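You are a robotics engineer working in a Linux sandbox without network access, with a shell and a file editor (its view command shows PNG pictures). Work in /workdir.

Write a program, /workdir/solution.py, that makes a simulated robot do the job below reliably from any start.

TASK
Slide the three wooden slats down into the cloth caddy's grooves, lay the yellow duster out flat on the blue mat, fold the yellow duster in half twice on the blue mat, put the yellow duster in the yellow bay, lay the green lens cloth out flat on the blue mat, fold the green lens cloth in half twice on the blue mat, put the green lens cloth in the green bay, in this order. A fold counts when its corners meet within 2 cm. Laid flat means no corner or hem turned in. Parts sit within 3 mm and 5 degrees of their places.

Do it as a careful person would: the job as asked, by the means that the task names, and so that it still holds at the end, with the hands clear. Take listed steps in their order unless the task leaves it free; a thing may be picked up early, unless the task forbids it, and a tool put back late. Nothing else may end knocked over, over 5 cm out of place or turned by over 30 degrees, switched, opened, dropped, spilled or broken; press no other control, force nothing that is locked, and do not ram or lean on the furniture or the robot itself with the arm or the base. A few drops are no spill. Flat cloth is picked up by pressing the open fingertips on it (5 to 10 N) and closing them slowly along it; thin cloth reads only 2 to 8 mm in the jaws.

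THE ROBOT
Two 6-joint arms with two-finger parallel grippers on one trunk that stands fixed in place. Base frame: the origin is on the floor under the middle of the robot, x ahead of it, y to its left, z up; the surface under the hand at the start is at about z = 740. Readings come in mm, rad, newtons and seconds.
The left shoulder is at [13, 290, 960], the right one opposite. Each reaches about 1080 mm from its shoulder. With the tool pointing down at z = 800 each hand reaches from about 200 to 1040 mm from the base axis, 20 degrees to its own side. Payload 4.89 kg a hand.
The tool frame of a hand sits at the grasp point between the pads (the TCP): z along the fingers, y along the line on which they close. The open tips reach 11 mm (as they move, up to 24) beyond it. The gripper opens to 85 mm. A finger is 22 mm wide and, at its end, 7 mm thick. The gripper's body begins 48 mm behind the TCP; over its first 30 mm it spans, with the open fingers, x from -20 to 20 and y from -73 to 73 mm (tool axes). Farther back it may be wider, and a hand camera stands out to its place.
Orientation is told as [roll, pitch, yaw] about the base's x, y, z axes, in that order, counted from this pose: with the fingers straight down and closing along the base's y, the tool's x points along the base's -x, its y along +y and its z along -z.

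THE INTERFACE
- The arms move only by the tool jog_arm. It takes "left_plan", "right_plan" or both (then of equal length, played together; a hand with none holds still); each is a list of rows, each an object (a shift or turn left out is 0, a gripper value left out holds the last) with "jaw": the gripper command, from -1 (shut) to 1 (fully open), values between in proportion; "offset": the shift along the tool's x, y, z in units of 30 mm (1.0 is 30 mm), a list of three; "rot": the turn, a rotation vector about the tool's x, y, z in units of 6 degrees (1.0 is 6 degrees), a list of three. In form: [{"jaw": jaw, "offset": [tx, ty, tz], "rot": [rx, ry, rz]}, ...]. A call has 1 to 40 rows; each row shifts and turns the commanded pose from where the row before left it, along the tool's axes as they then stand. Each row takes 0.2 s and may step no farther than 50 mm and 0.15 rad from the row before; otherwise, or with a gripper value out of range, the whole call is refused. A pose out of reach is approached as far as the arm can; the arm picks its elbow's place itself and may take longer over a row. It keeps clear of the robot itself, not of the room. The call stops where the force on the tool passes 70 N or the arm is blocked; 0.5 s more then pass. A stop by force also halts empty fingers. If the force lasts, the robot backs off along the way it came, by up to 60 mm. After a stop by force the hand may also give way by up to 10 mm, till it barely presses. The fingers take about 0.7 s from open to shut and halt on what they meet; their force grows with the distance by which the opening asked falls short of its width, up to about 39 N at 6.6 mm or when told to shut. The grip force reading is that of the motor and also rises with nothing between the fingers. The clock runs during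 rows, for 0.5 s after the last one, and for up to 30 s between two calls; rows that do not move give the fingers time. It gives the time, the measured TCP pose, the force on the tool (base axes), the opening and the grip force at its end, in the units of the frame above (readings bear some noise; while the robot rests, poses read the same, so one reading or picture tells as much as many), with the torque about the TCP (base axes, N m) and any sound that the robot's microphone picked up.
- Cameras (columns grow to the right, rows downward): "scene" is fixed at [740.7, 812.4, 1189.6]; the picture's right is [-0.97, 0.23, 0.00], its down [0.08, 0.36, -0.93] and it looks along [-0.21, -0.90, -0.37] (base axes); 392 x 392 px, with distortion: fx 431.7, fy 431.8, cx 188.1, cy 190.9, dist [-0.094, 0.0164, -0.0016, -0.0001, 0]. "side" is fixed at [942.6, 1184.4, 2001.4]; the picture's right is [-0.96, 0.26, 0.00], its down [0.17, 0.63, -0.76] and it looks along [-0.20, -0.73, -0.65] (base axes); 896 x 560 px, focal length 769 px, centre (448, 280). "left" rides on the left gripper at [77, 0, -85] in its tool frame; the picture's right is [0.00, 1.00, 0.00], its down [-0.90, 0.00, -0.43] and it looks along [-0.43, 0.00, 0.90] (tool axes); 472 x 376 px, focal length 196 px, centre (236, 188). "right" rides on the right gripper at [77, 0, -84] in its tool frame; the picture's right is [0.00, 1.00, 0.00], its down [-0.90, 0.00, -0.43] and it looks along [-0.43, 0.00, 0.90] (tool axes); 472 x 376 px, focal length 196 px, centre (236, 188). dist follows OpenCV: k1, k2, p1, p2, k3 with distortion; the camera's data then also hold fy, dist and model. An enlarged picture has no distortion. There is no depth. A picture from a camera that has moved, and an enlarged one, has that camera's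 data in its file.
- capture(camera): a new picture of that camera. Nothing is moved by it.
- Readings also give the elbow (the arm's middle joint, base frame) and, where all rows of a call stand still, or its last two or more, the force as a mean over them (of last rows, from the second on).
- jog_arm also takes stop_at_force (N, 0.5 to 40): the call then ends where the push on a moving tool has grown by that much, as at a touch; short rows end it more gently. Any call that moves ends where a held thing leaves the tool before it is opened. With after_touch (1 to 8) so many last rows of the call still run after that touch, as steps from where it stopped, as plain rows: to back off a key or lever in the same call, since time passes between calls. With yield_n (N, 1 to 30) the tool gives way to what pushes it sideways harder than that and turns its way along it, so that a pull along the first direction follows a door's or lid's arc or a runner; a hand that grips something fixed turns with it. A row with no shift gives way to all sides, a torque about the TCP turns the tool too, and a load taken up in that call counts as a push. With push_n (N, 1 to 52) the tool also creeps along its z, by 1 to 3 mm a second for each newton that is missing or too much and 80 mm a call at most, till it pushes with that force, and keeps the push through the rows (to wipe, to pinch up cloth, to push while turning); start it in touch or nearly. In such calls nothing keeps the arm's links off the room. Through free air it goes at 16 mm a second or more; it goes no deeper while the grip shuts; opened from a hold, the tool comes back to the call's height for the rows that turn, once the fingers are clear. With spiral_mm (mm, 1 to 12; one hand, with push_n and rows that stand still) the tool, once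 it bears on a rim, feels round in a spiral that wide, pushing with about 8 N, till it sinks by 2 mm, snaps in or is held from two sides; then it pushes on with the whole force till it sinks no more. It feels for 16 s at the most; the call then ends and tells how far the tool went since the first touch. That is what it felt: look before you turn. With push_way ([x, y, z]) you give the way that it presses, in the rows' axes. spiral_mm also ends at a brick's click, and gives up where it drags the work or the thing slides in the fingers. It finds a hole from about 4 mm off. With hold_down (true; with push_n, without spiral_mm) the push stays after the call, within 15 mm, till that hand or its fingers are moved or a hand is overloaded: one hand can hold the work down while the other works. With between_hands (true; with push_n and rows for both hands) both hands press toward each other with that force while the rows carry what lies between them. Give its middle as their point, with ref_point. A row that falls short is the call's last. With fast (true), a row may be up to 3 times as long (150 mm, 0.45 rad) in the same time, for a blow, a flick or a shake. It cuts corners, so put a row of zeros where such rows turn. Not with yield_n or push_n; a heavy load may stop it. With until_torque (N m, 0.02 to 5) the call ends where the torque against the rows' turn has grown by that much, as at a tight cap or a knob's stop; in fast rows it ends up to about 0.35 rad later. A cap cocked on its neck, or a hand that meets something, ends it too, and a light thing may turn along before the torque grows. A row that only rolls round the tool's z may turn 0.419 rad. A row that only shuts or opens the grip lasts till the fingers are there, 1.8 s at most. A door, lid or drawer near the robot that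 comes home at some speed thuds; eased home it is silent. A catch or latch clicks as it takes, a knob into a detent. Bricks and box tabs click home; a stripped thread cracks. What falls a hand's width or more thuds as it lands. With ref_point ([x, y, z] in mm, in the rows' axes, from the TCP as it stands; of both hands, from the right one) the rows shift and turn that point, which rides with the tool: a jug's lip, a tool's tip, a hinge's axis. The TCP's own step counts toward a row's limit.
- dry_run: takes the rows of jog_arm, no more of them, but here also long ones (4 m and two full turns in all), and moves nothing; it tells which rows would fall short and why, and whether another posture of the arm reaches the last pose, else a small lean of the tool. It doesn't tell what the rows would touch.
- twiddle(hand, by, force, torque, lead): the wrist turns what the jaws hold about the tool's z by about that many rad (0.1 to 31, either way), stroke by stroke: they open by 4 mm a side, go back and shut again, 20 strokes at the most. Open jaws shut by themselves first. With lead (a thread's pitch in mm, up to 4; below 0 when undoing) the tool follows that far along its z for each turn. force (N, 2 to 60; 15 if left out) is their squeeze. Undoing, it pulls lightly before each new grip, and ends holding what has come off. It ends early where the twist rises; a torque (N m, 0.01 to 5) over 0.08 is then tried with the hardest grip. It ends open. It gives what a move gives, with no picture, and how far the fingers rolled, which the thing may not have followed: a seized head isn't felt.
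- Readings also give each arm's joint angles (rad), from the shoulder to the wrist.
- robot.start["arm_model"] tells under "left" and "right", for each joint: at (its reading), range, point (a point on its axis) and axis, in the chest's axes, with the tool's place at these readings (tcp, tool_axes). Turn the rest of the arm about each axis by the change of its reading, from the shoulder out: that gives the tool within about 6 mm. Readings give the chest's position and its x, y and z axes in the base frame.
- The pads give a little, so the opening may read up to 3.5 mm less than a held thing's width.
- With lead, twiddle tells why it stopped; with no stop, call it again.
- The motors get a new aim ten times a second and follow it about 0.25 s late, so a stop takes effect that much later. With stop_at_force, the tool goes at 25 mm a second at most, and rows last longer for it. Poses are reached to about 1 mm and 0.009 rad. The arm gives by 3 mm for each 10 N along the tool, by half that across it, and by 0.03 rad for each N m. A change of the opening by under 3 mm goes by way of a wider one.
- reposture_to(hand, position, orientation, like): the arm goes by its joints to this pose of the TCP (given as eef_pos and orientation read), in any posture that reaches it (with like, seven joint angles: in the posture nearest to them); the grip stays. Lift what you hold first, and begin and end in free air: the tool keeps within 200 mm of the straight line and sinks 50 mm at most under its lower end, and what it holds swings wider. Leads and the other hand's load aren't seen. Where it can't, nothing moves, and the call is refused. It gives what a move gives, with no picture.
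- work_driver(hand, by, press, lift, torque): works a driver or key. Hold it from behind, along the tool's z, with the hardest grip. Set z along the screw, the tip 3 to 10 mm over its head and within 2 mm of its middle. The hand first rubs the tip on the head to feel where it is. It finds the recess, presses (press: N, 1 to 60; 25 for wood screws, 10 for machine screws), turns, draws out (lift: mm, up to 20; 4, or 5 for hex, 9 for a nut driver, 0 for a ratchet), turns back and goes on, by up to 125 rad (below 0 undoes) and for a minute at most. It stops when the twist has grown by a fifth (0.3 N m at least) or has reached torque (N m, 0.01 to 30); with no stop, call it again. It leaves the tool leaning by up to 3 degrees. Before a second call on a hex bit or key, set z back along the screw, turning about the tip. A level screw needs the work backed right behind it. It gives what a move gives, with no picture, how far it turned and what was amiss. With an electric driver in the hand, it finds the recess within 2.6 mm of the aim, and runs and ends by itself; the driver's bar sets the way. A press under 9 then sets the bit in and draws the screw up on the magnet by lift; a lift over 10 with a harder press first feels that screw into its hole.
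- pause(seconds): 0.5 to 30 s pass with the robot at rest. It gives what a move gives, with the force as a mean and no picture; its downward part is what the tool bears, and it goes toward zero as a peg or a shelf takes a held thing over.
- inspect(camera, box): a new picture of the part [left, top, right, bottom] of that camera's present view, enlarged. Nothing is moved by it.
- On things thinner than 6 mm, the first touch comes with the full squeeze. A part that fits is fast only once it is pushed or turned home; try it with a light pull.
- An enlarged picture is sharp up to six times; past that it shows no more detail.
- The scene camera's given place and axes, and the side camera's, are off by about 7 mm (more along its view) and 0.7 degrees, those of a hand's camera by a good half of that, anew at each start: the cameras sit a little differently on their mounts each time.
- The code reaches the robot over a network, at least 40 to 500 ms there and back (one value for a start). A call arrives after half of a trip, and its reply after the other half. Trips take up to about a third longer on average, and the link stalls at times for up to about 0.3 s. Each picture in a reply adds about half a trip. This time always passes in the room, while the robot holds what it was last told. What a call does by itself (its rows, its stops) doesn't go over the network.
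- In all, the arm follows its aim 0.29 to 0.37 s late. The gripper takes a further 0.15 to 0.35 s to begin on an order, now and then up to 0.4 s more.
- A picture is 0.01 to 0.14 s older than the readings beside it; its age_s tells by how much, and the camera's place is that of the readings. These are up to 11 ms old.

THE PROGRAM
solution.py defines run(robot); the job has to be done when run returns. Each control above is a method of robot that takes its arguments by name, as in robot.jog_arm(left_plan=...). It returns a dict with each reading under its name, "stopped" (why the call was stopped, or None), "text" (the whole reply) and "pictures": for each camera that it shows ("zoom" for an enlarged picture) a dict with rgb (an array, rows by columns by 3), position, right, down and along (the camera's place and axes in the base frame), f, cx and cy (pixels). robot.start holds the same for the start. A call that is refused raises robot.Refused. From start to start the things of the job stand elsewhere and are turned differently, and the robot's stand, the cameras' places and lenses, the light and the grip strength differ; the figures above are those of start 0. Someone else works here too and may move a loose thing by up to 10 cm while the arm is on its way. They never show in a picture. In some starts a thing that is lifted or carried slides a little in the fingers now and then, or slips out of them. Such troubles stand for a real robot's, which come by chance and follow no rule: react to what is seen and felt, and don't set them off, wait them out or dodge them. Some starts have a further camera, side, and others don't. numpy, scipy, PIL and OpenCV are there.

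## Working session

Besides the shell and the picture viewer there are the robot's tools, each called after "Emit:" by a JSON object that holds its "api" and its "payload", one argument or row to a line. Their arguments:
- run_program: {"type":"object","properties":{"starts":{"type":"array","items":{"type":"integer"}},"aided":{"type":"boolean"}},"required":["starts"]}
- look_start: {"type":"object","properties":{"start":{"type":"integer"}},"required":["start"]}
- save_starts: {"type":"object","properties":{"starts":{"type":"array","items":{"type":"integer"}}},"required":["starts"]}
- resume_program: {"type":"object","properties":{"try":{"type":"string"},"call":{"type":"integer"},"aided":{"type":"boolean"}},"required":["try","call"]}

Start 0 reads:
time_s: 0.0
left_eef_pos: [551.7, 98.1, 1049.2]
left_orientation: [0.0, 0.0, 0.0]
left_wrist_force: [0.4, -0.1, -0.1]
left_torque: [-0.02, 0.0, -0.01]
left_opening: 85.1
left_gripper_force: 0.0
left_joint angles: [0.349, 0.213, 0.0, 1.576, 1.787, 1.571, 0.351]
left_elbow: [142.6, 381.6, 1377.2]
right_eef_pos: [465.8, -311.6, 1088.6]
right_orientation: [0.0, 0.0, 0.0]
right_wrist_force: [-0.2, 0.8, -0.5]
right_torque: [0.0, 0.03, 0.0]
right_opening: 85.2
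right_gripper_force: 0.1
right_joint angles: [-0.065, -0.216, 0.0, 1.902, 1.684, 1.571, -0.065]
right_elbow: [-31.7, -404.7, 1373.1]
chest position: [0.1, -0.1, 960.1]
chest axes: [[1.0, 0.0004, 0.0], [-0.0004, 1.0, 0.0], [0.0, 0.0, 1.0]]
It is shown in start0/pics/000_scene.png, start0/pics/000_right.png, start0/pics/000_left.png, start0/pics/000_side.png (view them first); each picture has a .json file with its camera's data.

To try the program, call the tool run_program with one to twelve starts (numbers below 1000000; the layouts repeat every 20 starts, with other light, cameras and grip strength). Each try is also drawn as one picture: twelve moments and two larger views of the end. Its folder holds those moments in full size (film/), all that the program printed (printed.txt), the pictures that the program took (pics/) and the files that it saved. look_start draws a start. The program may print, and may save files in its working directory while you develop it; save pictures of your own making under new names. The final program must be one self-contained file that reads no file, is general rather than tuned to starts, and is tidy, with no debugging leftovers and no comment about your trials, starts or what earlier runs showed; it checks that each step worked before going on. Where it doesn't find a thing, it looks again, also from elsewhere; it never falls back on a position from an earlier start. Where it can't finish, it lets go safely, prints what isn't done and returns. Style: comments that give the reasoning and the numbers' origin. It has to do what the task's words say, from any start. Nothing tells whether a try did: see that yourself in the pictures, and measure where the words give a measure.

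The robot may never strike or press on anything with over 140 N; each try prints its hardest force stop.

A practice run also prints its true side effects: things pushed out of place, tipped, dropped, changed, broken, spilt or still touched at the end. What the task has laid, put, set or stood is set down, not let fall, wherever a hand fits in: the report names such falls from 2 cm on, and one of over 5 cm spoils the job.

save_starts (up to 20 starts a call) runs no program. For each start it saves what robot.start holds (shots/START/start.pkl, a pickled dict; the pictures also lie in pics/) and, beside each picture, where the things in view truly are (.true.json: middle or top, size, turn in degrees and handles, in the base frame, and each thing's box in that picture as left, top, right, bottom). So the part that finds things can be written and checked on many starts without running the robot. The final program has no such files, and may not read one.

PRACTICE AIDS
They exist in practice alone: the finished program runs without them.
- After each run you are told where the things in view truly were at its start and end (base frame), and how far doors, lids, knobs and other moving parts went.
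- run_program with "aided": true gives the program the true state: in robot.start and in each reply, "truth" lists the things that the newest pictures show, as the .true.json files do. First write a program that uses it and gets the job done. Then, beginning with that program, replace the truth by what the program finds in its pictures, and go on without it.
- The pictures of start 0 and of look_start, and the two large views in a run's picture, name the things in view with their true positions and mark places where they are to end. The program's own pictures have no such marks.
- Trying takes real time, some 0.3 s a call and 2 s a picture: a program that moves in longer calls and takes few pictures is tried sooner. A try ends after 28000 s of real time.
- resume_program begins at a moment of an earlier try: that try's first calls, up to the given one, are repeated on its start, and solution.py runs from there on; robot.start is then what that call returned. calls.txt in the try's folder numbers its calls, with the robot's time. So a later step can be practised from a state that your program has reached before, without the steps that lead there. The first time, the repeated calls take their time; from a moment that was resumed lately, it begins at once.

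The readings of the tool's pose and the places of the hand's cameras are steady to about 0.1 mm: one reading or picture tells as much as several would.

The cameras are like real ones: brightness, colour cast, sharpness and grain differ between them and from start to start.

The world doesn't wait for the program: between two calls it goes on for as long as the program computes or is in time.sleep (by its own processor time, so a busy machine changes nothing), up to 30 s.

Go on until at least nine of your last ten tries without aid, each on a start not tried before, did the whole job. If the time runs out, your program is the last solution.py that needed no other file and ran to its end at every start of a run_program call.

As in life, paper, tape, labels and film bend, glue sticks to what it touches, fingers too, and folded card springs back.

```bash
cd /workdir; ls -laR . | head -50; nproc; free -g; python3 -V; pip list 2>/dev/null | head -80
```

```text
.:
total 16
drwxr-xr-x  4 agent agent 4096 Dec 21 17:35 .
drwxr-xr-x 22 root  root  4096 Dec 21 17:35 ..
drwxr-xr-x  2 agent agent 4096 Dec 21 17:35 pics
drwxr-xr-x  3 agent agent 4096 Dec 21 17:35 start0

./pics:
total 8
drwxr-xr-x 2 agent agent 4096 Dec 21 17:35 .
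drwxr-xr-x 4 agent agent 4096 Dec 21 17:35 ..

./start0:
total 12
drwxr-xr-x 3 agent agent 4096 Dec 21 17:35 .
drwxr-xr-x 4 agent agent 4096 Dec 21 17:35 ..
drwxr-xr-x 2 agent agent 4096 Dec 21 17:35 pics

./start0/pics:
total 1248
drwxr-xr-x 2 agent agent   4096 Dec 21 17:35 .
drwxr-xr-x 3 agent agent   4096 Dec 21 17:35 ..
-rw-r--r-- 1 agent agent    185 Jan  1  1970 000_left.json
-rw-r--r-- 1 agent agent 230518 Jan  1  1970 000_left.png
-rw-r--r-- 1 agent agent    193 Jan  1  1970 000_right.json
-rw-r--r-- 1 agent agent 221331 Jan  1  1970 000_right.png
-rw-r--r-- 1 agent agent    275 Jan  1  1970 000_scene.json
-rw-r--r-- 1 agent agent 193204 Jan  1  1970 000_scene.png
-rw-r--r-- 1 agent agent    197 Jan  1  1970 000_side.json
-rw-r--r-- 1 agent agent 597107 Jan  1  1970 000_side.png
2
               total        used        free      shared  buff/cache   available
Mem:               3           0           3           0           0           3
Swap:              0           0           0
Python 3.13.15
```

View /workdir/start0/pics/000_scene.png

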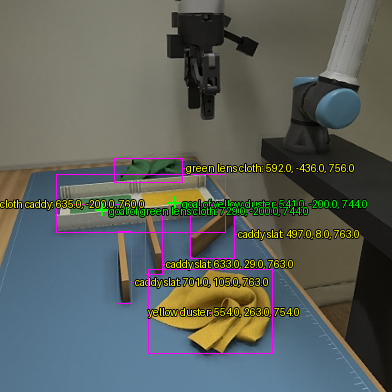

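View /workdir/start0/pics/000_right.png

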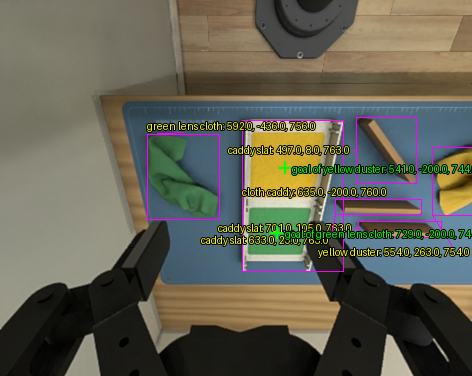

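View /workdir/start0/pics/000_left.png

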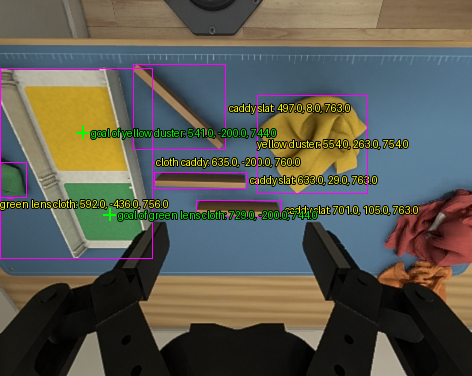

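View /workdir/start0/pics/000_side.png

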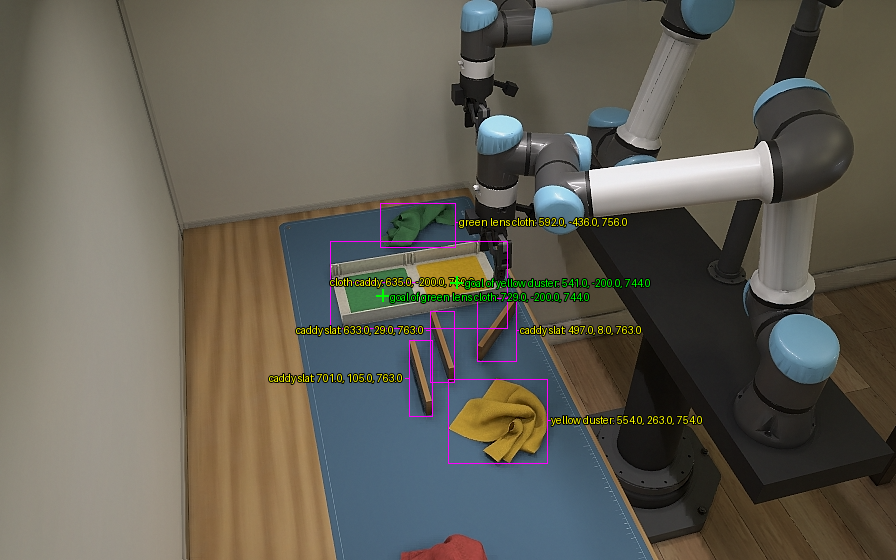

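Emit:
{"api": "save_starts", "payload": {
  "starts": [0,1,2,3,4,5,6,7,8,9,10,11,12,13,14,15,16,17,18,19]
}}

```text
shots/0: start.pkl, pics/000_scene.true.json, pics/000_right.true.json, pics/000_left.true.json, pics/000_side.true.json
shots/1: start.pkl, pics/000_scene.true.json, pics/000_right.true.json, pics/000_left.true.json, pics/000_side.true.json
shots/2: start.pkl, pics/000_scene.true.json, pics/000_right.true.json, pics/000_left.true.json, pics/000_side.true.json
shots/3: start.pkl, pics/000_scene.true.json, pics/000_right.true.json, pics/000_left.true.json, pics/000_side.true.json
shots/4: start.pkl, pics/000_scene.true.json, pics/000_right.true.json, pics/000_left.true.json, pics/000_side.true.json
shots/5: start.pkl, pics/000_scene.true.json, pics/000_right.true.json, pics/000_left.true.json, pics/000_side.true.json
shots/6: start.pkl, pics/000_scene.true.json, pics/000_right.true.json, pics/000_left.true.json, pics/000_side.true.json
shots/7: start.pkl, pics/000_scene.true.json, pics/000_right.true.json, pics/000_left.true.json, pics/000_side.true.json
shots/8: start.pkl, pics/000_scene.true.json, pics/000_right.true.json, pics/000_left.true.json, pics/000_side.true.json
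shots/9: start.pkl, pics/000_scene.true.json, pics/000_right.true.json, pics/000_left.true.json, pics/000_side.true.json
shots/10: start.pkl, pics/000_scene.true.json, pics/000_right.true.json, pics/000_left.true.json, pics/000_side.true.json
shots/11: start.pkl, pics/000_scene.true.json, pics/000_right.true.json, pics/000_left.true.json, pics/000_side.true.json
shots/12: start.pkl, pics/000_scene.true.json, pics/000_right.true.json, pics/000_left.true.json, pics/000_side.true.json
shots/13: start.pkl, pics/000_scene.true.json, pics/000_right.true.json, pics/000_left.true.json, pics/000_side.true.json
shots/14: start.pkl, pics/000_scene.true.json, pics/000_right.true.json, pics/000_left.true.json, pics/000_side.true.json
shots/15: start.pkl, pics/000_scene.true.json, pics/000_right.true.json, pics/000_left.true.json, pics/000_side.true.json
shots/16: start.pkl, pics/000_scene.true.json, pics/000_right.true.json, pics/000_left.true.json, pics/000_side.true.json
shots/17: start.pkl, pics/000_scene.true.json, pics/000_right.true.json, pics/000_left.true.json, pics/000_side.true.json
shots/18: start.pkl, pics/000_scene.true.json, pics/000_right.true.json, pics/000_left.true.json, pics/000_side.true.json
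shots/19: start.pkl, pics/000_scene.true.json, pics/000_right.true.json, pics/000_left.true.json, pics/000_side.true.json
```

```bash
cd /workdir; cat start0/pics/*.json; python3 -c "
import numpy, scipy, cv2, PIL
print(numpy.__version__, scipy.__version__, cv2.__version__, PIL.__version__)
"; python3 -m pip list 2>/dev/null; which gcc g++ cc clang; python3 -c "import matplotlib" ; python3 -c "import numba"; python3 -c "import mujoco"
```

```text
{"position": [474.8, 97.7, 1133.7], "right": [-0.0007, 1.0, 0.0], "down": [0.9028, 0.0005, 0.43], "along": [0.43, 0.0003, -0.9028], "f": 195.5, "cx": 236.0, "cy": 188.0, "age_s": 0.036}{"position": [388.8, -311.3, 1172.4], "right": [-0.0008, 1.0, 0.001], "down": [0.9027, 0.0002, 0.4302], "along": [0.4302, 0.0013, -0.9027], "f": 195.5, "cx": 236.0, "cy": 188.0, "age_s": 0.036}{"position": [740.7, 812.4, 1189.6], "right": [-0.9736, 0.2284, 0.0], "down": [0.0843, 0.3594, -0.9294], "along": [-0.2123, -0.9048, -0.3691], "f": 431.7, "cx": 188.1, "cy": 190.9, "fy": 431.8, "dist": [-0.094, 0.0164, -0.0016, -0.0001, 0], "model": "radial", "age_s": 0.083}{"position": [942.6, 1184.4, 2001.4], "right": [-0.9644, 0.2646, 0.0], "down": [0.1731, 0.6311, -0.7562], "along": [-0.2001, -0.7292, -0.6544], "f": 769.3, "cx": 448.0, "cy": 280.0, "age_s": 0.097}2.3.5 1.16.1 4.12.0 12.3.0which: no gcc in (/usr/local/sbin:/usr/local/bin:/usr/sbin:/usr/bin:/sbin:/bin)
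which: no g++ in (/usr/local/sbin:/usr/local/bin:/usr/sbin:/usr/bin:/sbin:/bin)
which: no cc in (/usr/local/sbin:/usr/local/bin:/usr/sbin:/usr/bin:/sbin:/bin)
which: no clang in (/usr/local/sbin:/usr/local/bin:/usr/sbin:/usr/bin:/sbin:/bin)
Traceback (most recent call last):
  File "<string>", line 1, in <module>
    import matplotlib
ModuleNotFoundError: No module named 'matplotlib'
Traceback (most recent call last):
  File "<string>", line 1, in <module>
    import numba
ModuleNotFoundError: No module named 'numba'
```

```bash
cd /workdir; ls shots/0 shots/0/pics; cat shots/0/pics/000_side.true.json; echo; python3 -c "
import pickle, numpy as np
s=pickle.load(open('shots/0/start.pkl','rb'))
for k,v in s.items():
    if k=='pictures':
        for c,p in v.items(): print(c,{kk:(vv if kk!='rgb' else vv.shape) for kk,vv in p.items()})
    else: print(k,':',v)
"
```

```text
shots/0:
pics
start.pkl

shots/0/pics:
000_left.json
000_left.png
000_left.true.json
000_right.json
000_right.png
000_right.true.json
000_scene.json
000_scene.png
000_scene.true.json
000_side.json
000_side.png
000_side.true.json
{"time_s": 0.0, "things": [{"name": "cloth caddy", "centre": [635.0, -200.0, 760.0], "size": [188.0, 398.0, 40.0], "yaw": -90.0, "tilt": 0, "foot_top_z": [740.0, 780.0], "box": [330, 241, 507, 328]}, {"name": "caddy slat", "centre": [497.0, 8.0, 763.0], "size": [179.0, 12.0, 46.0], "yaw": -134.0, "tilt": 0, "foot_top_z": [740.0, 786.0], "box": [477, 298, 516, 361]}, {"name": "caddy slat", "centre": [701.0, 105.0, 763.0], "size": [179.0, 12.0, 46.0], "yaw": 88.0, "tilt": 0, "foot_top_z": [740.0, 786.0], "box": [409, 340, 432, 416]}, {"name": "caddy slat", "centre": [633.0, 29.0, 763.0], "size": [179.0, 12.0, 46.0], "yaw": 88.0, "tilt": 0, "foot_top_z": [740.0, 786.0], "box": [430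, 311, 454, 382]}, {"name": "yellow duster", "centre": [554.0, 263.0, 754.0], "corners": [[476.0, 272.0, 752.0], [537.0, 140.0, 741.0], [674.0, 238.0, 741.0], [606.0, 349.0, 752.0]], "top_z": 798.0, "box": [448, 379, 547, 463]}, {"name": "blue mat", "top": [670.0, 100.0, 740.0], "size": [1300.0, 540.0], "yaw": 90.0}, {"name": "yellow bay", "top": [541.0, -200.0, 744.0], "size": [176.0, 176.0], "yaw": 0.0}, {"name": "green lens cloth", "centre": [592.0, -436.0, 756.0], "corners": [[479.0, -420.0, 741.0], [484.0, -501.0, 761.0], [686.0, -417.0, 741.0], [672.0, -368.0, 749.0]], "top_z": 796.0, "box": [380, 203, 455, 247]}, {"name": "green bay", "top": [729.0, -200.0, 744.0], "size": [176.0, 176.0], "yaw": 0.0}]}
stopped : None
text : time_s: 0.0
left_eef_pos: [551.7, 98.1, 1049.2]
left_orientation: [0.0, 0.0, 0.0]
left_wrist_force: [0.4, -0.1, -0.1]
left_torque: [-0.02, 0.0, -0.01]
left_opening: 85.1
left_gripper_force: 0.0
left_joint angles: [0.349, 0.213, 0.0, 1.576, 1.787, 1.571, 0.351]
left_elbow: [142.6, 381.6, 1377.2]
right_eef_pos: [465.8, -311.6, 1088.6]
right_orientation: [0.0, 0.0, 0.0]
right_wrist_force: [-0.2, 0.8, -0.5]
right_torque: [0.0, 0.03, 0.0]
right_opening: 85.2
right_gripper_force: 0.1
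right_joint angles: [-0.065, -0.216, 0.0, 1.902, 1.684, 1.571, -0.065]
right_elbow: [-31.7, -404.7, 1373.1]
chest position: [0.1, -0.1, 960.1]
chest axes: [[1.0, 0.0004, 0.0], [-0.0004, 1.0, 0.0], [0.0, 0.0, 1.0]]
time_s : 0.0
left_eef_pos : [551.7, 98.1, 1049.2]
left_orientation : [0.0, 0.0, 0.0]
left_wrist_force : [0.4, -0.1, -0.1]
left_torque : [-0.02, 0.0, -0.01]
left_opening : 85.1
left_gripper_force : 0.0
left_joint angles : [0.349, 0.213, 0.0, 1.576, 1.787, 1.571, 0.351]
left_elbow : [142.6, 381.6, 1377.2]
right_eef_pos : [465.8, -311.6, 1088.6]
right_orientation : [0.0, 0.0, 0.0]
right_wrist_force : [-0.2, 0.8, -0.5]
right_torque : [0.0, 0.03, 0.0]
right_opening : 85.2
right_gripper_force : 0.1
right_joint angles : [-0.065, -0.216, 0.0, 1.902, 1.684, 1.571, -0.065]
right_elbow : [-31.7, -404.7, 1373.1]
chest position : [0.1, -0.1, 960.1]
chest axes : [[1.0, 0.0004, 0.0], [-0.0004, 1.0, 0.0], [0.0, 0.0, 1.0]]
scene {'position': array([ 740.7,  812.4, 1189.6]), 'right': array([-0.9736,  0.2284,  0.    ]), 'down': array([ 0.0843,  0.3594, -0.9294]), 'along': array([-0.2123, -0.9048, -0.3691]), 'f': 431.7, 'cx': 188.1, 'cy': 190.9, 'fy': 431.8, 'dist': array([-0.094 ,  0.0164, -0.0016, -0.0001,  0.    ]), 'model': 'radial', 'age_s': 0.083, 'rgb': (392, 392, 3)}
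right {'position': array([ 388.8, -311.3, 1172.4]), 'right': array([-8.e-04,  1.e+00,  1.e-03]), 'down': array([9.027e-01, 2.000e-04, 4.302e-01]), 'along': array([ 0.4302,  0.0013, -0.9027]), 'f': 195.5, 'cx': 236.0, 'cy': 188.0, 'age_s': 0.036, 'rgb': (376, 472, 3)}
left {'position': array([ 474.8,   97.7, 1133.7]), 'right': array([-7.e-04,  1.e+00,  0.e+00]), 'down': array([9.028e-01, 5.000e-04, 4.300e-01]), 'along': array([ 4.300e-01,  3.000e-04, -9.028e-01]), 'f': 195.5, 'cx': 236.0, 'cy': 188.0, 'age_s': 0.036, 'rgb': (376, 472, 3)}
side {'position': array([ 942.6, 1184.4, 2001.4]), 'right': array([-0.9644,  0.2646,  0.    ]), 'down': array([ 0.1731,  0.6311, -0.7562]), 'along': array([-0.2001, -0.7292, -0.6544]), 'f': 769.3, 'cx': 448.0, 'cy': 280.0, 'age_s': 0.097, 'rgb': (560, 896, 3)}
arm_model : {'left': {'at': [0.34994, 0.21241, 0.0, 1.57551, 1.78792, 1.57045, 0.35029], 'range': [[-2.96706, 2.96706], [-1.65806, 1.95477], [0.0, 0.0], [0.03491, 2.86234], [-1.15192, 4.76475], [-2.96706, 2.96706], [-3.05433, 3.05433]], 'point': [[60.0, 420.0, 0.0], [12.7, 290.4, 0.0], [12.7, 290.4, 0.0], [141.8, 382.7, 415.4], [501.4, 251.5, 331.0], [457.9, 132.2, 331.0], [551.8, 97.9, 231.0]], 'axis': [[0.0, 0.0, -1.0], [0.3428, 0.9394, 0.0], [0.0, 0.0, 0.0], [0.3428, 0.9394, 0.0], [-0.3428, -0.9394, 0.0], [0.9394, -0.3428, 0.0], [0.0001, 0.0003, 1.0]], 'slides': [False, False, False, False, False, False, False], 'tcp': [551.8, 97.9, 89.0], 'tool_axes': [[-1.0, -0.0004, 0.0001], [-0.0004, 1.0, -0.0003], [-0.0001, -0.0003, -1.0]]}, 'right': {'at': [-0.06423, -0.21694, 0.0, 1.90189, 1.68512, 1.57045, -0.06458], 'range': [[-2.96706, 2.96706], [-1.65806, 1.95477], [0.0, 0.0], [0.03491, 2.86234], [-1.15192, 4.76475], [-2.96706, 2.96706], [-3.05433, 3.05433]], 'point': [[60.0, -420.0,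 0.0], [68.9, -282.3, 0.0], [68.9, -282.3, 0.0], [-30.9, -407.1, 415.0], [357.8, -432.2, 370.4], [365.9, -305.4, 370.4], [465.7, -311.8, 270.4]], 'axis': [[0.0, 0.0, 1.0], [0.0643, 0.9979, 0.0], [0.0, 0.0, 0.0], [0.0643, 0.9979, 0.0], [-0.0643, -0.9979, 0.0], [-0.9979, 0.0643, -0.0002], [0.0002, 0.0003, -1.0]], 'slides': [False, False, False, False, False, False, False], 'tcp': [465.8, -311.8, 128.4], 'tool_axes': [[-1.0, -0.0003, -0.0002], [-0.0003, 1.0, 0.0003], [0.0002, 0.0003, -1.0]]}}
```

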